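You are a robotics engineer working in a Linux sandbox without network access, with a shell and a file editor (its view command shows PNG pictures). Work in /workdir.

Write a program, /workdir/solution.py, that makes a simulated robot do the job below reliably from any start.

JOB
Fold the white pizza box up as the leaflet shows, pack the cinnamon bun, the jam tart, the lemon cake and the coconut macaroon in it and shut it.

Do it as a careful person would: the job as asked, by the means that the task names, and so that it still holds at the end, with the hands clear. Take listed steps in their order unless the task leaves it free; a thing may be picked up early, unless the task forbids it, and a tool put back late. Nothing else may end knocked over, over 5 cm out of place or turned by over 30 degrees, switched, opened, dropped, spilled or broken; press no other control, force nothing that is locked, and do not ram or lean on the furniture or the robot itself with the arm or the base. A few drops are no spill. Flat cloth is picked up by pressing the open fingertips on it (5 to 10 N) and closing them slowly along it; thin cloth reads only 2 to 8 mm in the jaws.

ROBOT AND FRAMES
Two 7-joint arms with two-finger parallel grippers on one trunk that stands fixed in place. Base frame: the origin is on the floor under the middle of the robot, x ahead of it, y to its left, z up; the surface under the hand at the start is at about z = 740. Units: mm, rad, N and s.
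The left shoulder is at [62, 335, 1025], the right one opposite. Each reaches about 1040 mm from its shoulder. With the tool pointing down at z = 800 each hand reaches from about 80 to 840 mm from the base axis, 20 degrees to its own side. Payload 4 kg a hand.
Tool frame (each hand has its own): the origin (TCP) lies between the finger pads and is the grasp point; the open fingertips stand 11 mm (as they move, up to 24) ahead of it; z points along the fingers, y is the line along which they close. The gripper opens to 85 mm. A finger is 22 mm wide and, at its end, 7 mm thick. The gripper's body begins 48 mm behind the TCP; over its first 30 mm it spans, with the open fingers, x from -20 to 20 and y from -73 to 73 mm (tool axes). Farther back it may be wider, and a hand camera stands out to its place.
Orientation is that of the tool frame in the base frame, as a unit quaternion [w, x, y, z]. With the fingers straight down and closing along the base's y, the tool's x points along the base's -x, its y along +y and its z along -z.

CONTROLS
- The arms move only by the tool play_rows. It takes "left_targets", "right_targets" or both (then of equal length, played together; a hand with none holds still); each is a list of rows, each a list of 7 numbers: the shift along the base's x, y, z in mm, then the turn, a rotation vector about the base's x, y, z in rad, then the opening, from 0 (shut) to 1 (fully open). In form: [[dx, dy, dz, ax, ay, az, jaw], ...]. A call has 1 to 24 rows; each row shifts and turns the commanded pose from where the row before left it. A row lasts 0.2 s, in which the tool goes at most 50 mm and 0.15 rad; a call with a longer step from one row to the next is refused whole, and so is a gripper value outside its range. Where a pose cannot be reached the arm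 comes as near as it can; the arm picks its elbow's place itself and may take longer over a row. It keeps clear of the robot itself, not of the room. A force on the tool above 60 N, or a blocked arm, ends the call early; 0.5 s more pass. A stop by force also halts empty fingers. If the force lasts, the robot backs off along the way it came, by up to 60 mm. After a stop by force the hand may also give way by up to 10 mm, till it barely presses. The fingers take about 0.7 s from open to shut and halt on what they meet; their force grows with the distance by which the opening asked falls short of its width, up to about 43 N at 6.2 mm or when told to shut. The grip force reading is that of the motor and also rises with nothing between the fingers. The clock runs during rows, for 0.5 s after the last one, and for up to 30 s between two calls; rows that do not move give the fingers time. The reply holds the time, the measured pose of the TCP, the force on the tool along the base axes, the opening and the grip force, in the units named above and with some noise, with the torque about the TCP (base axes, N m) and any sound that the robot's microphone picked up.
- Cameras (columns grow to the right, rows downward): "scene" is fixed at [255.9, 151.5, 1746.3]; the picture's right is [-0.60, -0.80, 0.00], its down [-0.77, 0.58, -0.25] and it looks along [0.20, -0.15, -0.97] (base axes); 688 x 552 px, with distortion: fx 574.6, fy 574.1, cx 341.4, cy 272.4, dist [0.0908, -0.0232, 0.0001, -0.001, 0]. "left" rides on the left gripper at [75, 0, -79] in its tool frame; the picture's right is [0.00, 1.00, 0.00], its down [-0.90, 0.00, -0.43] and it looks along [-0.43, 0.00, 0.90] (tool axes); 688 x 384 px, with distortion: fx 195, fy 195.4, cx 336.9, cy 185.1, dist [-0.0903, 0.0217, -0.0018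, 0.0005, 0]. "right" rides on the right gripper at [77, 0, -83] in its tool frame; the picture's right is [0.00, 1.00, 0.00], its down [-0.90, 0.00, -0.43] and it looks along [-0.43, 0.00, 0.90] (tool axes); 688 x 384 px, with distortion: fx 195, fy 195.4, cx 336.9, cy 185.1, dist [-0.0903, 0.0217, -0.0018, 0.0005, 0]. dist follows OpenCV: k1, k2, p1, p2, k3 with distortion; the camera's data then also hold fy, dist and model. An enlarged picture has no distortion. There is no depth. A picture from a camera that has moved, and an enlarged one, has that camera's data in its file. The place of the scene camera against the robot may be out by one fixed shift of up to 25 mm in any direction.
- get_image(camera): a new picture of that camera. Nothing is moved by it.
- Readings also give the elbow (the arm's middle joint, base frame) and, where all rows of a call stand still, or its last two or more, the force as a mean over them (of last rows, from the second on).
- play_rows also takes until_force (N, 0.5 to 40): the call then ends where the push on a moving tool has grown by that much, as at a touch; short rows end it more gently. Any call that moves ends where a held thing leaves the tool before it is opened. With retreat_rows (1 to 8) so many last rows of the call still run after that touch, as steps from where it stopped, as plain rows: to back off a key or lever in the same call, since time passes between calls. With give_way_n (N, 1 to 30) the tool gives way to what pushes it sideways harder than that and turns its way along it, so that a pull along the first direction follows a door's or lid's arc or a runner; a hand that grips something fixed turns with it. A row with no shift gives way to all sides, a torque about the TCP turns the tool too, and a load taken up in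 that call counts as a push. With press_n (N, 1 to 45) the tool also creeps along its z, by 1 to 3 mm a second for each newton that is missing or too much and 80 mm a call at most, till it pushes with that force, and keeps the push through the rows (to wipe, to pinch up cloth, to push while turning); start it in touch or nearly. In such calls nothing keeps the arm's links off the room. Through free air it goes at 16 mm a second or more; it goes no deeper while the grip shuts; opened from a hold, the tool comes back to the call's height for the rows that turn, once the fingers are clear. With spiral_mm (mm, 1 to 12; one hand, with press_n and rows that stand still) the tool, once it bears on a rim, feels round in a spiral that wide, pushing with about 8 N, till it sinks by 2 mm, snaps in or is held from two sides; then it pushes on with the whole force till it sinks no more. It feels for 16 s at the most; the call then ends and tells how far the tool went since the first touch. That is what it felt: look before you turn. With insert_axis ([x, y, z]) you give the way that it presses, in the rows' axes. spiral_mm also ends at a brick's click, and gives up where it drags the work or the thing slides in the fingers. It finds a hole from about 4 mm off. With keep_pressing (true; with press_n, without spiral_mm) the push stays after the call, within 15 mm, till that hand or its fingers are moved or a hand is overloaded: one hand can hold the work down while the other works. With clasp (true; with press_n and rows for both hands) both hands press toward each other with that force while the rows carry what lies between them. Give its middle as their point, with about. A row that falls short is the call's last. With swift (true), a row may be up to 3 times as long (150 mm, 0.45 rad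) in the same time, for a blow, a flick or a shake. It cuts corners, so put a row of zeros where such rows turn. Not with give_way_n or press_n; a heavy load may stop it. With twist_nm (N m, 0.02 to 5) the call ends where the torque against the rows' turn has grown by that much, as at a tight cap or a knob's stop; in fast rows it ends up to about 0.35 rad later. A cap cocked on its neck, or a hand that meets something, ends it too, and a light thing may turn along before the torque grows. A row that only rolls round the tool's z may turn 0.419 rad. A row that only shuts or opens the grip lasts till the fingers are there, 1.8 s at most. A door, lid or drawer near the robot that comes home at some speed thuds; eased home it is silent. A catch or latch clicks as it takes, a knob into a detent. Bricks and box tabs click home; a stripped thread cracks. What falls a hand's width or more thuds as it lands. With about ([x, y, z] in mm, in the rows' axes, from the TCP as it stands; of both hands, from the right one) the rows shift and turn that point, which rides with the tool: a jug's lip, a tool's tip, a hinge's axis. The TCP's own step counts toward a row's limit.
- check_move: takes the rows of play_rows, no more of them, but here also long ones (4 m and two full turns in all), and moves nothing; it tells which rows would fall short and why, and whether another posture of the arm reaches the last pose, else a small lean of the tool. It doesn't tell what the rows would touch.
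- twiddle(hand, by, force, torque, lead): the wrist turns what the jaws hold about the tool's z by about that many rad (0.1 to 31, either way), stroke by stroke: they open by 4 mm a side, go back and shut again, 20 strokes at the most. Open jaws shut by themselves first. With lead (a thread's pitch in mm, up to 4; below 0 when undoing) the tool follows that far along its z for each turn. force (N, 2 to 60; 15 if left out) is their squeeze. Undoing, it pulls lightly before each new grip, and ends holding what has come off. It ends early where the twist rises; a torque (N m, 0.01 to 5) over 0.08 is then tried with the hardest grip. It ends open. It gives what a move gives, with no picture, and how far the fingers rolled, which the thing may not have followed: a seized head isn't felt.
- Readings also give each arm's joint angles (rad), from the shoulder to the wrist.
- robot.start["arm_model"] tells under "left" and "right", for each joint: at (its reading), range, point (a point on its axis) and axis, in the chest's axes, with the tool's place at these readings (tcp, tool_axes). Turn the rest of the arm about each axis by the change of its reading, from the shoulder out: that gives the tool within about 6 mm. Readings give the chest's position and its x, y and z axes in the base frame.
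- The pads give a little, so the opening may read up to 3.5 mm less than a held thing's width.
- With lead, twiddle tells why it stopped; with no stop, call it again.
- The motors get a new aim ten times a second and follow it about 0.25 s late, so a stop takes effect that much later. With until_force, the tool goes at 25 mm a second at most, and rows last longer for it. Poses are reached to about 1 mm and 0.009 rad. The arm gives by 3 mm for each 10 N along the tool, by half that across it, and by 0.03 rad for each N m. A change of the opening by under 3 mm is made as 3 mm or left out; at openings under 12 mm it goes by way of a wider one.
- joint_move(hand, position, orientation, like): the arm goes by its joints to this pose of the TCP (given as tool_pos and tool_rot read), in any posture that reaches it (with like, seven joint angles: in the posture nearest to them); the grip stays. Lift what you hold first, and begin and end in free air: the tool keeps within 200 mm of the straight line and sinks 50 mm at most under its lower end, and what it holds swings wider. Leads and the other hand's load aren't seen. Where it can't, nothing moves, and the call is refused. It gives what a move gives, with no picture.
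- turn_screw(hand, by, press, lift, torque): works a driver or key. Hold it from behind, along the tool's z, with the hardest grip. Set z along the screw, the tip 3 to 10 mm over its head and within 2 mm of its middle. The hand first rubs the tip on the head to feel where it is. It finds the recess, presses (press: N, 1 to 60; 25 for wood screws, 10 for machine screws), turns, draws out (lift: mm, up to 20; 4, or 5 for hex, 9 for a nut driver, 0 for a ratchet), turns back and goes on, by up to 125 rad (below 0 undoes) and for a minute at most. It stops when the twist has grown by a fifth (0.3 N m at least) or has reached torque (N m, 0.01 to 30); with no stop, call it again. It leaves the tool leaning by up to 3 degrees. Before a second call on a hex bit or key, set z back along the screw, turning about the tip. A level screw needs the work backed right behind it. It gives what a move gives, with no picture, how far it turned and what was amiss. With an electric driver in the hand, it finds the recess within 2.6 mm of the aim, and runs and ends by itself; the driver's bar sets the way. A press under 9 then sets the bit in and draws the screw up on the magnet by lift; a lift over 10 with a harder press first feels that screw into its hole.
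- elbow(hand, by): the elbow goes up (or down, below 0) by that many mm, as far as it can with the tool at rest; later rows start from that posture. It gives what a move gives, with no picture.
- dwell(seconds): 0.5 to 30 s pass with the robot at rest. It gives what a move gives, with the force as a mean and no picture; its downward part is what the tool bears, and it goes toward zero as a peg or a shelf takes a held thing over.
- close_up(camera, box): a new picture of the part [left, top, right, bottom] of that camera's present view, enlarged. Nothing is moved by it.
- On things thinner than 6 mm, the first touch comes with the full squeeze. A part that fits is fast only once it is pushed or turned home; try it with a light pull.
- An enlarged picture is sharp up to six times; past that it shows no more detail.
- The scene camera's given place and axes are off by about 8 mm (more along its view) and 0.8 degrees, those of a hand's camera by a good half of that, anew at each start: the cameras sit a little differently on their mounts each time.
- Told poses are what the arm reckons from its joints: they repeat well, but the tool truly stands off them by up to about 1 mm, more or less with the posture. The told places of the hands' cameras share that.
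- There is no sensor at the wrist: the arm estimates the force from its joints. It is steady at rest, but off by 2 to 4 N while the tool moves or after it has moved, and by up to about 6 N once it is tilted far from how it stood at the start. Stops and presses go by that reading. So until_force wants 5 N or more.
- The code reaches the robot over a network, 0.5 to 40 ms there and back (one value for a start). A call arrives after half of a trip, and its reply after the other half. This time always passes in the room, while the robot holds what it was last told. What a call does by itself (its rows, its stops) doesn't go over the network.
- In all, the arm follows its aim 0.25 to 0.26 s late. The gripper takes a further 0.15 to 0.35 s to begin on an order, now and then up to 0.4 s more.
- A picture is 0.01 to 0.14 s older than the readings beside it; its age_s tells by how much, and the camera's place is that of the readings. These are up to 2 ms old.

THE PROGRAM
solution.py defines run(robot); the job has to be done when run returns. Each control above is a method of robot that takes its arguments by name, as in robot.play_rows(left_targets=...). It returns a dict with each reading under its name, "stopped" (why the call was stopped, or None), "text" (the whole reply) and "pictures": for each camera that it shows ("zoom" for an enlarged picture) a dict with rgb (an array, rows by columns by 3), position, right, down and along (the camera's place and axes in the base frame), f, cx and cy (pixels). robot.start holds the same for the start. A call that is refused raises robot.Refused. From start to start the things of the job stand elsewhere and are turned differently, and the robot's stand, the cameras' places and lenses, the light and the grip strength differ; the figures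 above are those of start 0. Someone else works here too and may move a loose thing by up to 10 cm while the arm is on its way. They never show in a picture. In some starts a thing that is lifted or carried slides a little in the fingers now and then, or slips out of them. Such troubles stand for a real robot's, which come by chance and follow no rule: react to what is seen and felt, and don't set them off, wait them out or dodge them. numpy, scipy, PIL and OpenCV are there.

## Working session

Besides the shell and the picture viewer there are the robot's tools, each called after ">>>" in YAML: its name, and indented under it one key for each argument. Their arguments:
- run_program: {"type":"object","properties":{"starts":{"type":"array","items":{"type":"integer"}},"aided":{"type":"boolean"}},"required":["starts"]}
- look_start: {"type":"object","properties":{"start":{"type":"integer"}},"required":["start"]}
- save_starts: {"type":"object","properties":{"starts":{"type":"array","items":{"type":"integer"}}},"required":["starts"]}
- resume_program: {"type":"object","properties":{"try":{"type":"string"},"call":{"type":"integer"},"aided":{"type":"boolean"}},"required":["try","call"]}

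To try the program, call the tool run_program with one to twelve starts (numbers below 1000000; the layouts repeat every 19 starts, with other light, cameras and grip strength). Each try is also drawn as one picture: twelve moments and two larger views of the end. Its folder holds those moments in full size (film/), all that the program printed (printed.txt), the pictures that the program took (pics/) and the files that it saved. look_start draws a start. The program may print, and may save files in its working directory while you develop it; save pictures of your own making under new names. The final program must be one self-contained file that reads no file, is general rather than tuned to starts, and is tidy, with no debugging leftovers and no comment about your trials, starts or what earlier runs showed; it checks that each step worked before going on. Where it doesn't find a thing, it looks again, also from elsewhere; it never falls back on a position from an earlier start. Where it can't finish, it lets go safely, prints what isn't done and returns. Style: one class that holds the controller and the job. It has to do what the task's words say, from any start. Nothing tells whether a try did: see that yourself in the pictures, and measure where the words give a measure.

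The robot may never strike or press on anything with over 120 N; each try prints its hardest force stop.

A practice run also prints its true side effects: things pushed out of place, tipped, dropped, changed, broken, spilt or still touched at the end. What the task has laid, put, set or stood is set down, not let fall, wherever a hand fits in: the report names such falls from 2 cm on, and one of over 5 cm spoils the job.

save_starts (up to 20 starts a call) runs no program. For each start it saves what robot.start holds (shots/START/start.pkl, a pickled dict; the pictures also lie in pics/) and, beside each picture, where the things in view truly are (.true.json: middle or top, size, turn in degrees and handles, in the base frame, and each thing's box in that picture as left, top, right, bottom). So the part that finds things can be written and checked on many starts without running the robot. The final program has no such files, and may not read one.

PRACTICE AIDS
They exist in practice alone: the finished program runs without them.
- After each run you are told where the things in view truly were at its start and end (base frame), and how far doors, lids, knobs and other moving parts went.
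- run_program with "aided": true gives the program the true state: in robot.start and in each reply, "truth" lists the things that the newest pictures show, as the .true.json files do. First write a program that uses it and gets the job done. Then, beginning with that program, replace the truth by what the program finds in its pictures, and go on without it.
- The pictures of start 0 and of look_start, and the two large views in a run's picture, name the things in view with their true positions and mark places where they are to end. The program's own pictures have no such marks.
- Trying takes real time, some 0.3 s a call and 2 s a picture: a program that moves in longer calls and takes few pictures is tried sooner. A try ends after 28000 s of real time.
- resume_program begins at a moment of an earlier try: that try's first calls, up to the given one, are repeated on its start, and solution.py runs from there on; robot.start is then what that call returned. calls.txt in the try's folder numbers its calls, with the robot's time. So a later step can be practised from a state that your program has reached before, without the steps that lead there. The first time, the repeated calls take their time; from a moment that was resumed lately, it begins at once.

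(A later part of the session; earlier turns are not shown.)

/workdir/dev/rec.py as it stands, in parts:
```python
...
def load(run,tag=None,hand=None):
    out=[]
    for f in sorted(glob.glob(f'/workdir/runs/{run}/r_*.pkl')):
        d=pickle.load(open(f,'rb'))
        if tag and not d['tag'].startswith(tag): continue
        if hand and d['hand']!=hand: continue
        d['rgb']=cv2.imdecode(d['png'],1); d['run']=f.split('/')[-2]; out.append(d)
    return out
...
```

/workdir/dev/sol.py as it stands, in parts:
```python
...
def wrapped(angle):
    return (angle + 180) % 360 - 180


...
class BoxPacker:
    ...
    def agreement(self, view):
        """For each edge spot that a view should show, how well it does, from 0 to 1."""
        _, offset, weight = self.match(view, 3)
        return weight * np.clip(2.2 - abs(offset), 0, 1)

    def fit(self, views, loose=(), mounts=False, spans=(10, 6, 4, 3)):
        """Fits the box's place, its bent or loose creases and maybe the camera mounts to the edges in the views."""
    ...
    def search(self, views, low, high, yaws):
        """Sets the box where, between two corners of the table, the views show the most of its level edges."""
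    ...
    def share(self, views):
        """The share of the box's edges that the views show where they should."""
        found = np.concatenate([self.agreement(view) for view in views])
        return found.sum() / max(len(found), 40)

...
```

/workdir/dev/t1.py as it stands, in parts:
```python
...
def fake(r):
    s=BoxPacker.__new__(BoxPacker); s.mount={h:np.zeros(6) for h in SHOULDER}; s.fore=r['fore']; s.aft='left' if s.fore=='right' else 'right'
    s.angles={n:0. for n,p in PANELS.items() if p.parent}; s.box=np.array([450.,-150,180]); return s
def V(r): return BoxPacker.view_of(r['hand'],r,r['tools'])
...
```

```bash
cd /workdir && cat src/p6_job.py
```

```text
    # ---------------------------------------------------------------- the leaflet's steps

    def side_needs(self, side):
        """The spaces (x, y, radius) that raising a side needs, and the spots that the hands' wrists have to reach."""
        spaces = [(side * 145, y, 20) for y in (-20, 30)] + [(-185, 5, 20)] * (side < 0)
        return spaces, [(self.aft, side * 140, 0)] * 3

    def tray_needs(self):
        spaces = [(x, y, 20) for x in (-115, 115) for y in (-115, 115)] + [(-150, y, 15) for y in (-140, -60, 60)]
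        reaches = [(self.aft, -100, 125), (self.aft, 100, 125), (self.fore, -80, -125), (self.fore, 0, -45),
                   (self.fore, 0, -190)]
        return spaces + [(0, -205, 25), (-60, -185, 20), (60, -185, 20)], reaches

    def lid_needs(self):
        spaces = [(140, 200, 15), (-175, 200, 20), (-150, 260, 15), (0, 345, 25), (0, -120, 20), (80, -100, 20),
                  (-80, -100, 20), (-150, -60, 15), (-150, 60, 15)]
        return spaces, [(self.fore, 0, 20), (self.aft, 0, 330), (self.aft, 0, 82)] + [
            (self.aft, side * 128, 200) for side in (1, -1)] * 3

    def stand_up(self, name, held_at, least, top):
        """Raises a side or a wing and overbends it till it rests at the angle least or more."""
        hand, y = self.aft, held_at + 35
        ears = [ear for ear, panel in PANELS.items() if panel.parent == name]
        for attempt in range(6):
            self.hold(self.fore, held_at)
            if self.angles[name] < 18:
                self.inspect(hand, y + 65, FAR)
                self.lift_edge(hand, name, y, 55)
            if self.angles[name] >= 18:
                self.bend(hand, name, y, top)
                self.angles.update({ear: min(self.angles[ear], -20.0) for ear in ears})
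                self.inspect(hand, y + 50, BACK, name, *ears)
                if self.angles[name] >= least - attempt:
                    return
                if self.angles[name] > 70:
                    top = min(top + (least + 3 - self.angles[name]) / 0.6, 168)
        raise JobFailed(f'a {name[0]} does not stay up')

    def fold_sides(self):
        """Raises the handier side, draws the box by it to a good place and raises the other one."""
        def trouble(side):
            spot = self.origin + self.axes @ (side * 140, 0, 0)
            span = np.linalg.norm((spot - SHOULDER[self.aft])[:2])
            wound = abs(twist(self.aft, spot, self.axes @ down(BACK)))
            lack = max(self.lack(self.box[None], *space)[0] for space in self.side_needs(side)[0])
            return 4 * lack + abs(span - np.clip(span, 320, 620)) + 2 * max(wound - 150, 0)

        first = min((1, -1), key=trouble)
        self.stand_up(('side', first), -30, 86, 158)
        self.slide_box(self.aft, (first * 76.5, 20), BACK, 0,
                       [(1, *self.side_needs(-first)), (1, *self.tray_needs()), (0.1, *self.lid_needs())])
        self.stand_up(('side', -first), -30, 86, 158)

    def fold_ears(self):
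        for kind, hand, holder, end, least, top in (('back ear', self.aft, self.fore, 1, 87, 171),
                                                    ('front ear', self.fore, self.aft, -1, 78, 157)):
            for name in ((kind, 1), (kind, -1)):
                for attempt in range(5):
                    self.hold(holder, -30 * end)
                    self.inspect(hand, 70 * end, 90 * end, name, ('side', name[1]))
                    if self.angles[name] >= least - attempt:
                        break
                    self.turn_ear(hand, name, top + 4 * attempt)
                    self.angles[name] = least + 5
                else:
                    raise JobFailed(f'a {kind} does not stay turned in')

    def take_end(self, hand, name, holder, held_at):
        """Lifts the panel at one end of the blank far enough to pinch it, and pinches it."""
        for _ in range(4):
            self.hold(holder, held_at)
            self.inspect(hand, PANELS[name].hinge[1], FAR, *[name] * bool(self.angles[name]))
            if self.angles[name] < 17:
                self.lift_edge(hand, name, 0, 56)
            if self.angles[name] >= 17:
                (self.scoop if self.angles[name] < 48 else self.pinch_from_above)(hand, name)
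                if self.holds(hand) and self.state[hand + '_opening'] < 2 * CARD:
                    return
                self.grip(hand, 36)
        raise JobFailed('an end of the blank cannot be lifted')

    def raise_front(self):
        hand = self.fore
        for _ in range(3):
            self.take_end(hand, 'inner', self.aft, 30)
            if self.haul(hand, *[self.end_pose(hand, 'inner', chain, max(30 - chain / 2, 0))
                                 for chain in range(10, 101, 10)], step=10):
                self.log('hoist', [hand])
                self.wait(4)
                self.move(hand, *[self.pose(hand, (0, -82, 80), down(FAR), 70)] * 4,
                          self.pose(hand, (0, -90, 115), down(FAR), 70), step=15)
                self.angles.update(front=52.0, inner=12.0)
            self.inspect(hand, -120, FAR, 'front', 'inner', height=150)
            if self.angles['front'] > 12:
                return
        raise JobFailed('the front wall does not come up')

    def crease_inner(self):
        """Pushes the front wall upright and the inner wall over the ears."""
        def at(y, z, force=0):
            return self.pose(self.fore, (0, y, z), down(FAR), push=-force * UP)

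        for _ in range(3):
            outside = self.outline('front', 'inner')[:, 1].min() - 18
            sweep = [(-93 - 52 * c, max(53 * s - 2, 4))
                     for c, s, _ in map(unit, np.linspace(min(self.angles['front'], 55), 55, 3))]
            self.move(self.fore, at(outside, 115), at(outside, sweep[0][1]), step=25)
            self.move(self.fore, *[at(y, z) for y, z in sweep + [(-95, 48), (-85, 66), (-68, 76), (-52, 70), (-42, 57)]],
                      step=10)
            self.log('over', [self.fore])
            self.move(self.fore, at(-43, 45, 5), at(-46, 38, 6), step=6)
            self.log('down', [self.fore])
            self.wait(5)
            self.move(self.fore, at(-46, 58), at(-70, 80), at(-100, 90), at(-130, 110), step=15)
            self.angles.update(front=52.0, top=47.0, inner=25.0)
            self.inspect(self.fore, -120, FAR, 'front', 'inner')
            if self.angles['front'] + self.angles['top'] + self.angles['inner'] > 95:
                return
        raise JobFailed('the inner wall does not take its crease')

    def roll_inner(self):
        """With one finger against the front wall, hooks the inner wall down with the other and squeezes."""
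        hand = self.fore

        def at(y, z, lean, opening):
            axes = down(FAR, lean, FRONT)
            return self.pose(hand, (0, y, z), axes, opening, (0, -np.sign(axes[1, 1]) * opening / 2, 0))

        self.move(hand, *[at(-185, 100, 0, 85)] * 3, at(-150, 60, 55, 85), at(-135, 36, 55, 85), step=30)
        self.move(hand, at(-107, 35, 55, 85), at(-95, 42, 55, 85), at(-82, 44, 55, 85), step=8)
        self.move(hand, *[at(-82, 44, 55, opening) for opening in (77, 69, 61, 53, 46, 46)])
        self.log('hook', [hand])
        path = []
        for dip, height in ((-30, 44), (-15, 41), (0, 38), (15, 35), (30, 32), (45, 32), (55, 29), (63, 26)):
            c, s, _ = unit(dip)
            y, z = 2.7 + 36 * c + 1.5 * s, 57 - 36 * s + 1.5 * c - height
            path.append(at(-82, height - 2, max(0, azimuth_of((y, z))), np.hypot(y, z)))
        for part in (path[:3], path[3:6], path[6:]):
            self.move(hand, *part, step=3, swing=4.5)
            self.log('roll', [hand])
        self.move(hand, at(-83, 12, 0, 20), step=4)
        self.log('deep', [hand])
        for y, opening in ((-83, 16), (-83, 12), (-82, 8)):
            self.move(hand, *[at(y, 12, 0, opening)] * 3)
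        self.log('squeezed', [hand])

    def press_tabs(self):
        """Keeps the double wall squeezed and presses on its top till the tabs click into their slots."""
        self.move(self.fore, *[self.pose(self.fore, (0, -78, 12), down(FAR), 22)] * 3)
        self.move(self.fore, self.pose(self.fore, (-45, -78.4, 13), down(FAR), 22), step=10)
        self.grip(self.fore, 6)
        self.log('cage', [self.fore])
        if self.state[self.fore + '_opening'] < 14:
            self.let_go()
            axes = down(BACK, 35, BACK)

            def at(y, z, force=0):
                return self.pose(self.aft, (45, y, z), axes, push=-force * UP)

            self.move(self.aft, at(-20, 80), at(-84, 70), step=15)
            self.clicks = 0
            for force in (15, 25, 32, 39):
                latched = self.clicks > 0
                self.move(self.aft, at(-84, 58, force), step=3)
                self.log('press')
                if latched:
                    break
            self.wait(3)
            self.move(self.aft, at(-84, 60), at(-84, 70), at(20, 90), step=15)
            self.move(self.aft, self.pose(self.aft, (0, 200, 150), down(BACK)))
        self.grip(self.fore, 50)

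    def fold_front(self):
        """Rolls the front wall over the ears and latches it, then draws the box to a good place for the lid."""
        self.raise_front()
        self.crease_inner()
        for _ in range(3):
            self.hold(self.aft, 30)
            self.roll_inner()
            self.press_tabs()
            sprung = dict(self.angles, front=54.0, top=55.0, inner=50.0)
            latched = dict(self.angles, front=89.5, top=93.0, inner=86.0)
            latched.update({(kind, side): 90.0 for kind in ('side', 'front ear') for side in (1, -1)})
            self.inspect(self.fore, -60, FAR, 'front', states=(latched, sprung))
            if self.angles['front'] > 80:
                self.angles.update(latched)
                self.slide_box(self.fore, (0, -78.4), FAR, 5, [(1, *self.lid_needs())])
                return
        raise JobFailed('the tabs do not go into their slots')

    def hoist_lid(self, up, back_down):
        """Takes the lid by its flap and swings it up and down again, through pairs of lid angle and lean."""
        hand = self.aft
        for _ in range(3):
            self.take_end(hand, 'flap', self.fore, 168)
            self.angles['flap'] = max(self.angles['flap'], 60.0)
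            self.hold(self.fore, -20)
            if self.haul(hand, *[self.end_pose(hand, 'flap', *pair) for pair in up], step=20):
                self.log('hoist')
                self.wait(3)
                if self.haul(hand, *[self.end_pose(hand, 'flap', *pair) for pair in back_down], step=20):
                    return
            self.grip(hand, 40)
            self.inspect(hand, 330, FAR, 'back', 'flap', height=280)
        raise JobFailed('the lid keeps slipping out of the fingers')

    def fold_back(self):
        """Creases the back wall by standing the lid up, lays the lid down again and creases its flap."""
        hand = self.aft
        for _ in range(2):
            self.hoist_lid([(chain, max(30 - chain, 0)) for chain in range(5, 91, 5)],
                           [(chain, 0) for chain in range(85, -1, -5)])
            self.move(hand, self.end_pose(hand, 'flap', 0, -20), step=5)
            self.log('flap')
            self.wait(4)
            self.move(hand, *[self.end_pose(hand, 'flap', 0, 20)] * 2)
            self.angles['flap'] = 70.0
            self.hold(self.fore, 168)
            self.grip(hand, 30)
            self.move(hand, self.pose(hand, (0, 310, 75), down(FAR, 20, BACK), 30), step=20)
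            self.angles['flap'] = 62.0
            self.inspect(hand, 280, FAR, 'flap')
            if self.angles['flap'] > 48:
                return
        raise JobFailed('the flap does not take its crease')

    def lid_pose(self, back, lid, radius):
        """Shut fingers behind the lid, so far from its hinge, with the back wall and the lid at these angles."""
        along, under = slope(BACK, back + lid)
        point = (0, 81.6, CARD / 2) + 49 * slope(BACK, back)[0] + radius * along + under * (0, 9, 3)
        return self.pose(self.aft, point, down(FAR, 20, BACK))

    def fold_lid(self):
        """Folds the wings, raises the lid again and creases its hinge."""
        hand, axes = self.aft, down(FAR, 20, BACK)
        for side in (1, -1):
            self.stand_up(('wing', side), 168, 89, 158)
        for top in (60, 75, 85):
            self.hoist_lid(*[[(chain, max(20 - 0.8 * chain, -30)) for chain in chains]
                             for chains in (range(5, top + 1, 5), range(top, 24, -5))])
            self.grip(hand, 50)
            self.angles['back'] = 12.0
            self.inspect(hand, 280, FAR, 'back', height=210)
            if self.outline('lid')[:, 2].max() < 24:
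                continue
            self.move(hand, self.pose(hand, (0, 330, 170), axes), self.pose(hand, (0, 315, 16), axes))
            self.move(hand, *[self.pose(hand, (0, 85, -25) + 202 * slope(BACK, back)[0], axes)
                              for back in (12, 20, 30, 40, 50, 60)],
                      *[self.lid_pose(back, lid, 140) for back, lid in ((70, 0), (80, 0), (90, 0), (90, 25))], step=20)
            self.log('creased', [hand])
            self.wait(5)
            self.move(hand, *[self.lid_pose(back, 0, 140) for back in (90, 75, 60, 45, 35)],
                      self.pose(hand, (0, 300, 130), axes), self.pose(hand, (0, 300, 220), axes), step=20)
            self.angles.update(back=44.0, lid=8.0)
            self.inspect(hand, 230, FAR, 'back', 'lid', height=250)
            if self.angles['back'] > 25:
                self.let_go()
                self.retire(hand)
                return
        raise JobFailed('the lid does not stay up')

    # ---------------------------------------------------------------- packing

    def way_to(self, point, axes, opening):
        """The left hand's way to a point, over the box's walls and round its raised lid."""
        start = self.tip('left')
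        start[2] = max(start[2], 74)
        stops = [start, point]
        line = np.linspace(start, point, 20)
        if np.any((abs(line[:, 0]) < 150) & (abs(line[:, 1] - 190) < 90) & (line[:, 2] < 225)):
            outer = max(start[0], point[0], key=abs)
            x = outer if abs(outer) > 165 else -165
            stops[1:1] = [(x, *start[1:]), (x, *point[1:])]
        return [self.risen('left', 74)] + [self.pose('left', stop, axes, opening) for stop in stops[1:]]

    def look_down_on(self, place, height, camera, opening):
        """A view from the left camera straight above a place of the base frame."""
        x, y, _ = self.local(place) - 75 * unit(camera)
        self.move('left', *self.way_to((x, y, height), down(camera), opening))
        return self.picture('left')

    def pinpoint(self, pastry, place):
        """Looks closely at the place where a pastry seems to be. Returns its exact place, or None."""
        for _ in range(3):
            near_box = np.abs(self.local(place)[:2]).max() < 90
            view = self.look_down_on(place, 80, FAR if near_box else self.camera_for(pastry), pastry.width + 12)
            middle = self.project(view, place).clip((110, 80), np.array(view['rgb'].shape[1::-1]) - (110, 80))
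            view = self.picture('left', [int(edge) for edge in (*middle - (110, 80), *middle + (110, 80))])
            guess, (place, score) = place, self.spot_pastry(view, pastry, place, 35)
            self.seen(pastry, place, score, 'close')
            if score < 0.62:
                return None
            if np.linalg.norm(place - guess) < 14:
                break
        return place

    def find_pastry(self, pastry, near):
        """Looks for a pastry from above a likely place, then from elsewhere."""
        shun = []
        for x, y in (near[:2] + (30, 0), (540, 240), (680, 200), self.box[:2] + (30, 0), (420, 200), (560, 60),
                     near[:2], self.box[:2] - (60, 0)):
            middle = np.array([x, y, TABLE])
            view = self.look_down_on(middle, 235, FAR, 85)
            for other in PASTRIES[PASTRIES.index(pastry) + 1:]:
                place, score = self.spot_pastry(view, other, middle, 260)
                if score > 0.62:
                    self.pastries[other] = place
            place, score = self.spot_pastry(view, pastry, middle, 260, shun)
            self.seen(pastry, place, score, 'wide')
            if score > 0.54:
                exact = self.pinpoint(pastry, place)
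                if exact is not None:
                    return exact
                shun = shun[-2:] + [place]
        raise JobFailed(f'the {pastry.name} is not to be seen')

    @staticmethod
    def camera_for(pastry):
        """The camera's azimuth with which the jaws lie along the box's diagonal at a pastry's place."""
        return 225 if np.prod(pastry.place) > 0 else 135

    def grip_axes(self, pastry, spot):
        """The tool axes with which the open fingers best clear the box and the other pastries."""
        others = [self.local(place)[:2] for other, place in self.pastries.items() if other != pastry]
        half = pastry.width / 2 + 6

        def clearance(camera):
            across, along = unit(camera)[:2], unit(camera + 90)[:2]
            tips, knuckles = (np.array([spot[:2] + x * across + side * y * along for x in (-10, 0, 10)
                                        for side in (1, -1) for y in (half, half + thickness)])
                              for thickness in (14, 26))
            beyond = np.abs(knuckles).max(1) - 78
            gaps = [np.min(beyond if np.abs(spot[:2]).max() > 78 else -beyond) - 3]
            gaps += [np.linalg.norm(tips - other, axis=1).min() - 25 for other in others]
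            return sum(min(gap, 6) for gap in gaps) - 0.01 * abs(camera - self.camera_for(pastry))

        return down(max(range(90, 271, 15), key=clearance))

    def pick(self, pastry, place):
        """Feels down to what a pastry stands on and takes it gently. Tells whether it is in the fingers."""
        hand, spot = 'left', self.local(place)
        axes, wide, tight = self.grip_axes(pastry, spot), pastry.width + 12, pastry.width - 6

        def at(z, opening):
            return self.pose(hand, (*spot[:2], z), axes, opening)

        self.move(hand, at(80, wide), at(58, wide), step=25)
        now, score = self.spot_pastry(self.picture(hand), pastry, place, 110)
        self.seen(pastry, now, score, 'hover')
        if score > 0.62 and np.linalg.norm(now - place) > 14:
            return False
        self.move(hand, at(-4, wide), step=4, until_force=6)
        ground = self.tip(hand)[2]
        self.log('touch', [hand])
        if ground > 16:
            return False
        self.move(hand, at(ground + 4, wide), *[at(max(ground, 0) + 2, tight)] * 4)
        self.log('grip ' + pastry.name, [hand])
        return self.holds(hand) and self.haul(hand, at(ground + 16, tight), step=5)

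    def set_down(self, pastry):
        """Carries the held pastry to its place in the box. Tells whether it got there in the fingers."""
        hand, axes, tight = 'left', down(self.camera_for(pastry)), self.aim['left'].opening

        def at(z, opening):
            return self.pose(hand, (*pastry.place, z), axes, opening)

        if not self.haul(hand, *self.way_to((*pastry.place, 74), axes, tight), step=25, swing=6):
            return False
        self.settle([self.picture(hand)])
        if not self.haul(hand, at(70, tight), at(24, tight), step=10, until_force=10):
            return False
        self.haul(hand, at(4, tight), step=2.5, until_force=5)
        self.log('placed', [hand])
        arrived, low = self.holds(hand), self.tip(hand)[2]
        self.move(hand, *[at(low + 1, pastry.width + 5)] * 4)
        self.move(hand, at(74, pastry.width + 5), step=15)
        return arrived

    def put_back(self, place):
        """Sets what the left hand still holds down where it came from."""
        hand, spot = 'left', self.local(place)
        axes, opening = down(FAR), self.aim[hand].opening
        self.haul(hand, *self.way_to((*spot[:2], 74), axes, opening), step=25)
        self.move(hand, self.pose(hand, (*spot[:2], 1), axes, opening), step=4, until_force=6)
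        self.grip(hand, opening + 16)

    def pack(self, pastry, near):
        """Puts one pastry in its place. Returns where it was found."""
        to_come = np.array([other.place for other in PASTRIES[PASTRIES.index(pastry) + 1:]]).reshape(-1, 2)
        found, now = [], None
        for _ in range(6):
            found.append(self.find_pastry(pastry, near) if now is None else now)
            arrived = self.pick(pastry, found[-1]) and self.set_down(pastry)
            if not arrived and self.holds('left'):
                self.put_back(found[-1])
            near, now = self.measured('left').place, None
            if arrived:
                meant = self.origin + self.axes @ (*pastry.place, 22)
                now = self.pinpoint(pastry, meant)
                self.pastries[pastry] = meant if now is None else now
                spot = self.local(self.pastries[pastry])[:2]
                if np.abs(spot).max() < 40 and np.all(np.linalg.norm(to_come - spot, axis=1) > 49):
                    return found[0]
        raise JobFailed(f'the {pastry.name} does not get into its place')

    def pack_all(self):
        self.retire('right')
        near = np.array([510.0, 240.0])
        for pastry in PASTRIES:
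            near = self.pack(pastry, near)

    # ---------------------------------------------------------------- shutting

    def close_lid(self, tuck):
        """One hand swings the lid over and presses it home while the other tucks the flap in, so deep."""
        fore, aft = self.fore, self.aft

        def finger(y, z, lean):
            return self.pose(fore, (0, y, z), down(FRONT, lean, FRONT), pad=(-11, 0, 0))

        def astride(gap, lean=None, opening=None):
            along, under = slope(FRONT, gap)
            point = (0, 81.6, 50.5) + 70 * along - CARD / 2 * under
            _, y, z = point - (0, 84, 27)
            axes = down(FAR, azimuth_of((-y, z)) if lean is None else lean, BACK)
            opening = min(85, np.hypot(y, z)) if opening is None else opening
            return self.pose(aft, point, axes, opening, (0, -np.sign(axes[1, 1]) * opening / 2, 0))

        self.move(fore, finger(-105, 90, 35), finger(-105, 38, 35), finger(-83, 38, 35), step=25)
        self.move(aft, *[self.pose(aft, (0, 300, z), down(FAR, 20, BACK)) for z in (230, 110)])
        self.move(aft, *[self.lid_pose(*stage) for stage in (
            (35, 0, 140), (45, 5, 135), (55, 8, 125), (70, 5, 120), (80, 5, 120), (90, 5, 120), (90, 15, 115))],
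            step=20)
        if self.move(aft, *[self.lid_pose(90, *stage) for stage in ((30, 100), (45, 85), (66, 72))], until_force=20):
            self.log('push')
            self.move(aft, *[astride(24, 20, opening) for opening in np.linspace(0, 85, 12)], astride(24), step=10)
            self.move(fore, finger(-110, 38, 35), finger(-112, 72, 8), step=15)
            self.move(fore, finger(-95, 70, 8), finger(-82, 63, 8), finger(tuck - 82, 57, 8), step=5)
            self.log('tuck')
            entered = self.move(aft, astride(18), astride(11), step=4, until_force=20)
            self.log('in')
            self.move(fore, finger(-100, 60, 8), finger(-150, 90, 8), step=15)
            if entered:
                self.move(aft, astride(5), astride(0), step=4, until_force=20)
                self.log('down', [aft])
                self.wait(6)
        here = self.aim[aft]
        self.move(aft, *[here._replace(place=here.place + self.axes @ away)
                         for away in ((0, 10, 5), (0, 60, 80), (0, 160, 150))], step=12)
        self.retire(aft)

    def shut(self):
        self.retire(self.aft)
        self.inspect(self.fore, -60, FAR, 'back')
        for tuck in (15, 19, 17):
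            self.close_lid(tuck)
            states = [dict(self.angles, back=back, lid=lid, flap=flap)
                      for back, lid, flap in ((88.0, 92.0, 88.0), (85.0, 75.0, 70.0), (55.0, 50.0, 64.0))]
            self.wait(10)
            self.inspect(self.fore, -110, FAR, 'lid', 'back', height=170, states=states)
            if abs(self.angles['back'] + self.angles['lid'] - 180) < 5:
                self.retire(self.fore)
                self.log('end', [])
                return
        raise JobFailed('the lid does not stay shut')

    # ---------------------------------------------------------------- the job

    def back_out(self):
        """Lets go of everything and lifts both hands."""
        self.let_go()
        for hand in SHOULDER:
            if self.holds(hand):
                self.grip(hand, min(self.state[hand + '_opening'] + 25, 85))
        self.play({hand: [self.risen(hand, 240)] for hand in SHOULDER}, step=20)

    def work(self):
        steps = {'find the blank': self.survey, 'raise the sides': self.fold_sides, 'turn the ears in': self.fold_ears,
                 'latch the front wall': self.fold_front, 'crease the back wall and the flap': self.fold_back,
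                 'fold the wings and raise the lid': self.fold_lid, 'pack the pastries': self.pack_all,
                 'shut the box': self.shut}
        for number, step in enumerate(steps.values()):
            try:
                step()
            except (JobFailed, self.robot.Refused) as trouble:
                self.back_out()
                print(f'Stopped: {trouble}. Not done: {", ".join(list(steps)[number:])}.')
                return
        print('The box is folded, packed and shut.')


def run(robot):
    BoxPacker(robot).work()
```

```bash
cd /workdir && cat dev/aid.py dev/e1.py dev/mock.py dev/mockx.py dev/t1.py dev/t3.py dev/rec.py dev/lg.py dev/ed.py; ls runs | tail -30; nproc; free -g
```

```text
# ================= dev aid
import pickle, time, traceback
np.set_printoptions(precision=1,suppress=True,linewidth=200)
TN={'front':'front wall','top':'wall top','inner':'inner wall','back':'back wall','lid':'lid','flap':'lid flap'}
SH={'front':'FW','top':'WT','inner':'IW','back':'BW','lid':'LID','flap':'FL'}
for sd,w in((1,'right'),(-1,'left')):
    for k,n,h in(('side','side','S'),('front ear','front ear','FE'),('back ear','back ear','BE'),('wing','lid wing','W')):
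        TN[k,sd]=w+' '+n; SH[k,sd]='nf'[sd<0]+h
class Aid(BoxPacker):
    def __init__(s,robot):
        s.n=0; s.T={}; s.f=open('log.txt','w'); s.t0=time.time(); s.pre={}; s.k=0
        if 'left_tool_pos' not in robot.start: robot.start.update(robot.dwell(seconds=.5))
        super().__init__(robot); s.note(robot.start)
    def note(s,r):
        if not(s.n and r.get('pictures') and s.pictured): s.fresh=set()
        s.pictured=bool(r.get('pictures'))
        for t in r.get('truth',[]): s.T[t['name']]=t; s.fresh.add(t['name'])
    def call(s,name,**k):
        s.n+=1
        try: r=super().call(name,**k)
        except Exception as e: s.say('   !! refused',name,str(e)[:200]); raise
        s.note(r)
        ex=[l for l in r['text'].split('\n') if not l.startswith(('left_','right_','chest','time_s','stops so far')) and 'of its own' not in l and 'joints allow' not in l and l!='taken']
        if ex: s.say('   !',s.n,name,[f.name for f in traceback.extract_stack()[-6:-1] if f.name not in('play','move','wrap')],str(ex)[:260])
        return r
    def say(s,*a): print(*a,file=s.f,flush=True)
    def tname(s,k): return 'white pizza box '+TN[k if s.fore=='left' or isinstance(k,str) else (k[0],-k[1])]
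    def tang(s,fresh=False): return {k:s.T[s.tname(k)]['now'] for k in TN if s.tname(k) in (s.fresh if fresh else s.T)}
    def tbox(s):
        b=s.T['white pizza box']; A={**s.angles,**s.tang()}; F=folded(A); m=1 if s.fore=='left' else -1
        P=[(0,0)];Q=[b['centre'][:2]]
        for k in s.tang(True):
            R,t=F[k]; pn=PANELS[k]
            if k in('front','back',('side',1),('side',-1),'lid','flap','top','inner') and (pn.parent=='floor' or pn.parent in s.tang(True)):
                P.append((R@[*pn.hinge,1.5]+t)[:2]*[m,1]); Q.append(s.T[s.tname(k)]['pivot'][:2])
        P=np.array(P)@[1,1j];Q=np.array(Q)@[1,1j]
        z=((Q-Q.mean())*np.conj(P-P.mean())).sum()+3300*np.exp(1j*np.radians(b['yaw'])); z/=abs(z); c=Q.mean()-z*P.mean()
        return np.array([c.real,c.imag,np.degrees(np.angle(z))%360])
    def log(s,m,hs=None):
        o=f"{s.n} {m} "
        for h in (SHOULDER if hs is None else hs):
            o+=f"{h[0]}{s.tip(h)} P{s.push(h).round().astype(int)}"+(f" w{s.state[h+'_opening']:.1f}/{s.state[h+'_finger_force']:.1f} " if s.state[h+'_opening']>.2 else ' ')
        if 'white pizza box' in s.T:
            b=s.tbox(); A=s.tang(True); d=s.axes.T@[*(b-s.box)[:2],0]; tl=s.T['white pizza box']['tilt']
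            o+=f"box({d[0]:.1f},{d[1]:.1f},{wrapped(b[2]-s.box[2]):.1f}{f' tilt{tl}' if tl else ''}) "
            ch={k:v for k,v in A.items() if abs(v-s.pre.get(k,0))>1.4}; s.pre.update(ch)
            o+=' '.join(f'{SH[k]}{v:.0f}' for k,v in ch.items())
        s.say(o)
    def view_of(s,hand,pic,tools):
        s.k+=1; tag='/'.join(f.name for f in traceback.extract_stack()[-8:-2] if f.name not in('run','stages','<listcomp>','<module>','wrap'))
        d={k:v for k,v in pic.items() if k!='rgb'}; d['png']=cv2.imencode('.png',pic['rgb'])[1]
        d.update(hand=hand,tag=tag,n=s.n,fore=s.fore,tools={h:tuple(v) for h,v in tools.items()},box=None if s.box is None else s.box.copy(),angles=dict(s.angles),mount={h:v.copy() for h,v in s.mount.items()})
        if 'white pizza box' in s.T: d.update(tbox=s.tbox(),tang=s.tang(),fresh=list(s.tang(True)),T={k:v for k,v in s.T.items() if not k.startswith('white pizza box ')})
        d['self']=s.snapshot(('room',))
        pickle.dump(d,open(f'r_{s.n:03d}_{hand[0]}.pkl','wb'))
        return dict(super().view_of(hand,pic,tools),n=s.n)
    def settle(s,views,creases=(),states=()):
        t=time.process_time(); b0=s.box; pickle.dump(([v['n'] for v in views],creases,states),open(f'q_{s.n:03d}.pkl','wb'))
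        ok=super().settle(views,creases,states); who=[f.name for f in traceback.extract_stack()[-5:-1] if f.name not in('look','inspect')][-1]
        o=f"{s.n} see {who} {'' if ok else 'NOT-OK '}{s.share(views):.2f} mv{np.linalg.norm((s.box-b0)[:2]):.0f} "+' '.join(f'{SH[k]}={s.angles[k]:.0f}' for k in creases)
        if 'white pizza box' in s.T:
            b=s.tbox(); d=s.axes.T@[*(s.box-b)[:2],0]; dy=wrapped(s.box[2]-b[2]); A=s.tang(True)
            o+=f" err({d[0]:.1f},{d[1]:.1f},{dy:.1f}) "+' '.join(f'{SH[k]}{s.angles[k]-v:+.0f}' for k,v in A.items() if abs(s.angles[k]-v)>(1.5 if k in creases else 4))
            bad=np.linalg.norm(d)>4 or abs(dy)>1.5 or any(abs(s.angles[k]-A[k])>7 for k in creases if k in A) or not ok
            if bad: o+=' BAD'
            if bad and s.cheat and 'white pizza box' in s.fresh:
                s.box=s.box+(b-s.box)*[1,1,0]-[0,0,dy]; s.angles=dict(s.angles); s.angles.update(A); ok=True
        s.say(o); return ok
    cheat=False
    def seen(s,p,place,score,how):
        s.say(f"{s.n} {how} {p.name} {score:.2f} {s.local(place)[:2]}"+(f" err{s.axes.T[:2]@(place-s.T[p.name]['centre'])}" if p.name in s.fresh else ''))
    def snapshot(s,skip=()):
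        return {k:v if k!='aim' else {h:tuple(a) for h,a in v.items()} for k,v in s.__dict__.items() if k not in('robot','f','state','t0')+skip}
    def restore(s,run,n):
        import glob
        s.__dict__.update(pickle.load(open(f'/workdir/runs/{run}/s_fold_sides.pkl','rb')))
        d=pickle.load(open(glob.glob(f'/workdir/runs/{run}/r_{n:03d}_*.pkl')[0],'rb'))
        if 'self' in d: s.__dict__.update(d['self']); s.aim={h:Pose(*v) for h,v in s.aim.items()}
        else: s.box=d['tbox']; s.angles.update(d['tang']); s.n=n; s.aim={h:s.measured(h)._replace(opening=0.) for h in SHOULDER}
    def stages(s,names,res=None):
        import glob
        if s.state['time_s']>0.01 and res:
            s.__dict__.update(pickle.load(open(glob.glob(f'/workdir/runs/{res}/s_{names[0]}.pkl')[0],'rb'))); s.aim={h:Pose(*v) for h,v in s.aim.items()}
        try:
            for n in names:
                pickle.dump(s.snapshot(),open(f's_{n}.pkl','wb'))
                s.say(f'== {n} call {s.n} t {s.state["time_s"]}'); getattr(s,n)()
        except Exception as e:
            s.say('FAILED',repr(e) if isinstance(e,JobFailed) else traceback.format_exc())
        s.say('real',round(time.time()-s.t0),'sim',s.state['time_s'])
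class Truth(Aid):
    cheat=True
ALL=['survey','fold_sides','fold_ears','fold_front','fold_back','fold_lid','pack_all','shut']
def run(robot):
    Truth(robot).stages(ALL)
import os,sys,runpy
sys.path.insert(0,'/workdir/dev')
from rec import *
from scipy.spatial.transform import Rotation as Rot
os.makedirs('/tmp/mock',exist_ok=True); os.chdir('/tmp/mock')
G=runpy.run_path('/workdir/solution.py'); G=dict(G); R=load('033_start4')
import json
class Mock:
    class Refused(Exception): pass
    def __init__(s):
        s.start=pickle.load(open('/workdir/shots/4/start.pkl','rb')); s.s=dict(s.start); s.s.pop('pictures'); s.s['text']=''
        s.start['truth']=[t for c in('scene','left','right') for t in json.load(open(f'/workdir/shots/4/pics/000_{c}.true.json'))['things']]; s.i={'left':0,'right':0}
    def play_rows(s,**k):
        json.dumps(k)
        for h in('left','right'):
            rows=k.get(h+'_targets')
            if rows is None: continue
            assert 1<=len(rows)<=24
            for r in rows:
                assert np.linalg.norm(r[:3])<=50 and np.linalg.norm(r[3:6])<=.15 and 0<=r[6]<=1,r
                s.s[h+'_tool_pos']=list(np.add(s.s[h+'_tool_pos'],r[:3])); s.s[h+'_tool_rot']=np.roll((Rot.from_rotvec(r[3:6])*Rot.from_quat(np.roll(s.s[h+'_tool_rot'],-1))).as_quat(),1); s.s[h+'_opening']=max(2.8,r[6]*85)
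            n=len(rows)
        s.s['time_s']+=.2*n+.5; return dict(s.s)
    def dwell(s,seconds): assert .5<=seconds<=30; s.s['time_s']+=seconds; return dict(s.s)
    def joint_move(s,hand,position,orientation,like): json.dumps([position,orientation,like]); s.s[hand+'_tool_pos']=position; s.s[hand+'_tool_rot']=orientation; return dict(s.s)
    def get_image(s,camera):
        L=[r for r in R if r['hand']==camera]; s.i[camera]+=1; r=L[min(s.i[camera]-1,len(L)-1)]
        return dict(text='',stopped=None,pictures={camera:{k:r[k] for k in s.start['pictures']['left']}})
    def close_up(s,camera,box): json.dumps(box); r=s.get_image(camera); r['pictures']={'zoom':{k:v for k,v in r['pictures'][camera].items() if k not in('dist','fy')}}; return r
B=G['BoxPacker']; time.sleep=lambda t:0
exec(open('/workdir/dev/mockx.py').read())
G['Dry']=type('Dry',(G.get('Truth',B),),X)
d=G['Dry'](Mock())
if 'Truth' in G:
    d.stages(G['ALL']); L=open('log.txt').read(); print(L[L.find('FAILED'):] if 'FAILED' in L else L.split('\n')[-2],d.n,d.k)
else: d.work(); print('ok')

def lift(s,hand,name,*a): B.lift_edge(s,hand,name,*a); s.angles[name]=25.
done=set()
def settle(s,views,creases=(),states=()):
    b,a=s.box,dict(s.angles); k=(len(creases),len(states))
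    if k not in done: done.add(k); G.get('Aid',B).settle(s,views,creases,states)
    s.box,s.angles=b,dict(states[0]) if states else a; return True
def spot(s,view,p,middle,reach,shun=()):
    if (p.specks,reach) not in done: done.add((p.specks,reach)); B.spot_pastry(s,dict(view,f=999),p,middle,reach,shun)
    return (np.array([500,200,762.]) if reach>200 else middle),.9
def calibrate(s):
    b=s.box; v=B.calibrate(s); s.box=b; s.mount={h:np.zeros(6) for h in s.mount}; return [B.view_of(r['hand'],r,r['tools']) for r in R[4:]]
X=dict(lift_edge=lift,settle=settle,spot_pastry=spot,calibrate=calibrate,holds=lambda s,h:True)
from rec import *
from sol import *
def fake(r):
    s=BoxPacker.__new__(BoxPacker); s.mount={h:np.zeros(6) for h in SHOULDER}; s.fore=r['fore']; s.aft='left' if s.fore=='right' else 'right'
    s.angles={n:0. for n,p in PANELS.items() if p.parent}; s.box=np.array([450.,-150,180]); return s
def V(r): return BoxPacker.view_of(r['hand'],r,r['tools'])
if __name__=='__main__':
  ims=[]
  for st in (3,4,7,8,15,16,17,18):
    R=load(f'033_start{st}'); s=fake(R[-1]); W=[V(r) for r in R]; t=time.time()
    sc=s.search(W[:4],(250,-450),(730,250),np.arange(0,360,2.5)); b0=s.box.copy(); t1=time.time()-t
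    q=s.fit(W[4:],mounts=True,spans=(14,10,6,4,3,3))
    print(st,round(sc,2),b0-R[-1]['tbox'],s.box-R[-1]['tbox'],np.array(q),s.mount['left'],s.mount['right'],round(t1,1),round(time.time()-t,1))
    b=s.box.copy(); o=[]
    for w in W[4:]:
        s.box=b.copy(); s.fit([w]); o.append(s.box-b)
    print('    ',abs(np.array(o)).max(0)); s.box=b
    s.chart(W); ims.append(np.clip(np.where(s.room>0,100+s.room,0),0,255)[::-1,::-1])
  tile(ims,4)
from t1 import *
SH={'front':'FW','top':'WT','inner':'IW','back':'BW','lid':'LID','flap':'FL'}
for sd in(1,-1):
    for k,h in(('side','S'),('front ear','FE'),('back ear','BE'),('wing','W')): SH[k,sd]='nf'[sd<0]+h
def truth(r):
    s=fake(r); s.mount={h:v.copy() for h,v in r['mount'].items()}; s.box=r['tbox'].copy(); s.angles.update(r['angles']); s.angles.update({k:r['tang'][k] for k in r['fresh']}); return s
def overlay(s,v,k=1):
    im=cv2.resize(v['rgb'],None,fx=k,fy=k).astype(np.uint8).copy()
    e=s.edges_shown(v)
    for p,q in zip(e.pixels,s.agreement(v)): cv2.circle(im,tuple(((p+.5)*k-.5).round().astype(int)),1,(0,0,255) if q>.5 else (255,0,0),-1)
    return im
if __name__=='__main__':
  for r in load(sys.argv[1],'look'):
    s=truth(r); v=V(r); a0=s.agreement(v); A=dict(s.angles); t=time.time(); s.fit([v]); a=s.agreement(v)
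    print(r['n'],r['hand'][0],r['tag'][-18:],len(a),f'{a0.mean():.2f} {a.mean():.2f}',(s.axes.T@[*(s.box-r['tbox'])[:2],0])[:2].round(1),f"{wrapped(s.box[2]-r['tbox'][2]):.1f}",' '.join(f'{SH[k]}{s.angles[k]-A[k]:+.0f}' for k in A if abs(s.angles[k]-A[k])>1.5))
def zoom(r,x,y,s=None,w=210,h=130,k=4):
    s=s or truth(r); v=V(r); im=cv2.resize(r['rgb'][y:y+h,x:x+w],None,fx=k,fy=k,interpolation=cv2.INTER_CUBIC)
    e=s.edges_shown(v)
    for p,n in zip(e.pixels,e.numbers): cv2.circle(im,tuple(((p-[x,y]+.5)*k-.5).round().astype(int)),1,(0,0,255) if EDGE_CREASE[n] else (255,0,0),-1)
    return im
import glob,pickle,cv2,numpy as np,sys,time
np.set_printoptions(precision=2,suppress=True,linewidth=200)
def load(run,tag=None,hand=None):
    out=[]
    for f in sorted(glob.glob(f'/workdir/runs/{run}/r_*.pkl')):
        d=pickle.load(open(f,'rb'))
        if tag and not d['tag'].startswith(tag): continue
        if hand and d['hand']!=hand: continue
        d['rgb']=cv2.imdecode(d['png'],1); d['run']=f.split('/')[-2]; out.append(d)
    return out
def tile(ims,c,name='s',W=None,labels=None):
    W=W or min(ims[0].shape[1],1900//c); H=int(W*max(i.shape[0]/i.shape[1] for i in ims)); o=[]
    for j,im in enumerate(ims):
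        if im.ndim==2: im=np.dstack([im]*3)
        k=min(W/im.shape[1],H/im.shape[0]); im=cv2.resize(np.ascontiguousarray(im[:,:,::-1]).astype(np.uint8),None,fx=k,fy=k,interpolation=cv2.INTER_AREA)[:H,:W]
        z=np.zeros((H,W,3),np.uint8); z[:im.shape[0],:im.shape[1]]=im
        if labels: cv2.putText(z,str(labels[j]),(4,H-6),0,.5,(0,255,255),1)
        o.append(z)
    while len(o)%c: o.append(o[0]*0)
    cv2.imwrite(f'/workdir/pics/{name}.png',np.vstack([np.hstack(o[i:i+c]) for i in range(0,len(o),c)]))
import sys,glob,re
a=sys.argv[1:]; runs=sorted(glob.glob('/workdir/runs/*')); n=runs[-1].split('/')[-1][:3]
if a and a[0].startswith('@'): n=a.pop(0)[1:]
pat=a[0] if a else '.'
for d in glob.glob(f'/workdir/runs/{n}'+('' if 'start' in n else '*')):
    print('#####',d.split('/')[-1]); on=len(a)<2
    for l in open(d+'/log.txt'):
        if l.startswith('==') and len(a)>1: on=bool(re.search(a[1],l))
        if on and re.search(pat,l): print(re.sub(r'\[ +','[',re.sub(' +',' ',l.rstrip())).replace('. ',' ').replace(' ]',']'))
def sub(f,*pairs):
    f='/workdir/'+f; s=open(f).read()
    for a,b in pairs:
        assert s.count(a)==1,(f,a,s.count(a)); s=s.replace(a,b)
    open(f,'w').write(s)
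def between(f,a,b,new):
    f='/workdir/'+f; s=open(f).read(); i=s.index(a); j=s.index(b,i) if b else len(s); open(f,'w').write(s[:i]+new+s[j:])
022_start12
023_start12
024_start12
025_start12
026_start12
027_start12
028_start12
029_start12
030_start12
031_start12
032_start12
033_start15
033_start16
033_start17
033_start18
033_start3
033_start4
033_start7
033_start8
034_start16
034_start18
034_start3
034_start8
035_start18
035_start3
035_start8
036_start18
037_start18
038_start18
039_start18
2
               total        used        free      shared  buff/cache   available
Mem:               3           0           3           0           0           3
Swap:              0           0           0
```

```bash
cd /workdir && cat src/p[0-6]*.py > dev/sol.py && cat > dev/t7.py <<'E'
from t1 import *
ims=[]
for run in ['033_start%d'%k for k in (3,4,7,8,15,16,17,18)]+['035_start3','035_start8','035_start18']:
    R=[r for r in load(run) if r['tag'].startswith('survey')]; s=fake(R[-1]); s.fore,s.aft='left','right'; W=[V(r) for r in R]; t=time.time()
    s.search(W[:4],(250,-450),(730,350),np.arange(0,360,2.5)); b0=s.box.copy(); t1=time.time()-t
    s.fit(W[:4],mounts=True); b1=s.box.copy(); ag=[round(s.agreement(v).sum()) for v in W[:4]]
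    s.fore, s.aft = ('left', 'right') if abs(wrapped(s.box[2])) > 90 else ('right', 'left')
    s.fit(W[4:],mounts=True,spans=(20,14,10,6,4,3,3))
    tb=R[-1]['tbox']
    print(run,len(R),b0-tb,b1-tb,ag,s.box-tb,[round(100*s.share([v])) for v in W[4:]],round(t1,1),round(time.time()-t,1))
    print('      ',s.mount['left'],s.mount['right'])
E
cd dev && python3 t7.py
```

```text
Traceback (most recent call last):
  File "/workdir/dev/t7.py", line 8, in <module>
    s.fit(W[4:],mounts=True,spans=(20,14,10,6,4,3,3))
    ~~~~~^^^^^^^^^^^^^^^^^^^^^^^^^^^^^^^^^^^^^^^^^^^^
  File "/workdir/dev/sol.py", line 493, in fit
    weight = np.concatenate([match[2] for match in matches])
ValueError: need at least one array to concatenate
```

```bash
cd /workdir/dev && python3 -c "
from rec import *
for run in ('033_start3','035_start3'):
    print([(r['n'],r['tag'],r['hand'][0]) for r in load(run)][:22])
"
```

```text
[(4, 'survey', 'l'), (5, 'survey', 'r'), (7, 'survey', 'l'), (8, 'survey', 'r'), (11, 'cal', 'r'), (13, 'cal', 'r'), (15, 'cal', 'r'), (18, 'cal', 'l'), (20, 'cal', 'l'), (22, 'cal', 'l')]
[(5, '_run_code/survey', 'l'), (6, '_run_code/survey', 'r'), (8, '_run_code/survey', 'l'), (9, '_run_code/survey', 'r'), (11, '_run_code/survey', 'r'), (13, '_run_code/survey', 'r'), (15, '_run_code/survey', 'r'), (17, '_run_code/survey', 'l'), (19, '_run_code/survey', 'l'), (21, '_run_code/survey', 'l'), (23, 'look/stand_up/hold', 'l'), (28, 'look/stand_up/inspect', 'r'), (41, 'look/fold_sides/stand_up', 'r'), (48, 'look/stand_up/inspect', 'r'), (55, 'look/stand_up/inspect', 'r'), (64, 'look/stand_up/hold', 'l'), (69, 'look/stand_up/inspect', 'r'), (83, 'look/fold_sides/stand_up', 'r'), (90, 'look/stand_up/inspect', 'r'), (97, 'look/stand_up/inspect', 'r'), (99, 'look/fold_ears/inspect',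 'r'), (105, 'look/fold_ears/inspect', 'r')]
```

```bash
cd /workdir/dev && sed -i "s/R=\[r for r in load(run) if r\['tag'\].startswith('survey')\]/R=load(run)[:10]/" t7.py && python3 t7.py
```

```text
033_start3 10 [-4.7  -0.33  0.66] [ 0.35 -0.3   0.05] [151, 365, 0, 229] [ 0.64 -0.4  -0.05] [93, 95, 98, 97, 88, 99] 0.8 1.5
       [ 1.97  0.56 -1.97 -0.16 -0.72 -0.41] [ 2.81  2.18 -0.45  0.61 -0.15 -0.27]
033_start4 10 [-4.32  0.11 -0.24] [-0.56  0.73  0.13] [207, 338, 0, 275] [-0.35  0.44 -0.02] [99, 99, 99, 100, 99, 99] 1.0 1.7
       [ 1.1   0.57 -1.18  0.13  0.23 -0.18] [ 3.16 -0.36 -4.84  0.5   0.27 -0.1 ]
033_start7 10 [-2.59 -3.67  1.24] [-0.44 -1.23  0.47] [262, 327, 0, 267] [-0.17  0.77 -0.07] [99, 99, 90, 98, 100, 99] 0.8 1.4
       [ 9.02 -1.65 -0.23 -0.08 -0.25 -0.01] [-2.57 -2.53  1.51 -0.02 -0.21 -0.35]
033_start8 10 [-1.43  2.24 -0.84] [ 0.56 -0.46  0.1 ] [94, 221, 0, 292] [-0.14 -0.34  0.12] [99, 99, 100, 99, 100, 99] 0.8 1.5
       [ 3.29  3.4  -3.08  0.26 -0.17 -0.58] [ 4.46  1.71 -5.33  0.1  -0.34  0.06]
033_start15 10 [-0.74  4.09  0.17] [0.42 0.33 0.43] [76, 187, 0, 281] [ 0.5  -1.29 -0.04] [91, 97, 100, 95, 95, 97] 0.8 1.5
       [-1.73 -0.89  2.1   0.96 -0.1   0.47] [ 8.23 -0.47 -4.21 -0.31  0.01  0.03]
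033_start16 10 [-5.85 -3.36  1.7 ] [-0.71 -0.26  0.19] [269, 306, 55, 271] [-0.45 -0.23  0.03] [99, 96, 98, 99, 99, 98] 0.8 1.5
       [ 1.52  0.87 11.06 -0.44 -0.28 -0.14] [-3.53 -1.29  0.84 -0.11  0.12 -0.01]
033_start17 10 [-0.26 -1.91 -0.35] [-0.7   0.95 -0.03] [374, 338, 25, 240] [-0.35  0.26 -0.03] [97, 98, 99, 99, 97, 99] 0.8 1.5
       [-0.88  0.65  5.57  0.01 -0.23 -0.42] [-0.03  5.49 -6.27 -0.21 -0.24 -0.11]
033_start18 10 [ 0.02  3.97 -1.17] [-0.19 -0.7   0.03] [297, 342, 62, 244] [-0.43 -0.37  0.01] [96, 96, 96, 99, 97, 98] 0.8 1.5
       [-3.26  1.3  12.22  0.46 -0.02 -0.16] [ 0.16  0.08  0.47 -0.3   0.01 -0.56]
035_start3 10 [-4.71 -0.21  0.63] [ 0.41 -0.37  0.  ] [178, 365, 40, 265] [ 0.03 -0.8   0.02] [99, 94, 94, 95, 95, 96] 0.8 1.5
       [ 3.18  1.64 -2.1   0.08 -0.98 -0.45] [ 1.91  2.81 -0.85  0.71  0.03 -0.39]
035_start8 10 [-5.4   2.23  1.66] [0.65 0.37 0.36] [110, 233, 140, 269] [ 0.07 -0.59  0.05] [99, 99, 99, 99, 100, 99] 0.8 1.5
       [ 3.56  3.27 -2.56  0.19 -0.22 -0.54] [ 4.34  2.42 -5.22  0.19 -0.28  0.12]
035_start18 10 [-0.04  3.99 -1.18] [ 0.13 -0.58 -0.07] [327, 346, 28, 228] [-0.45 -0.47  0.09] [95, 98, 97, 99, 96, 98] 0.8 1.5
       [-3.39  0.37 12.27  0.32 -0.05 -0.28] [-0.43  0.7   0.4  -0.17  0.13 -0.61]
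```

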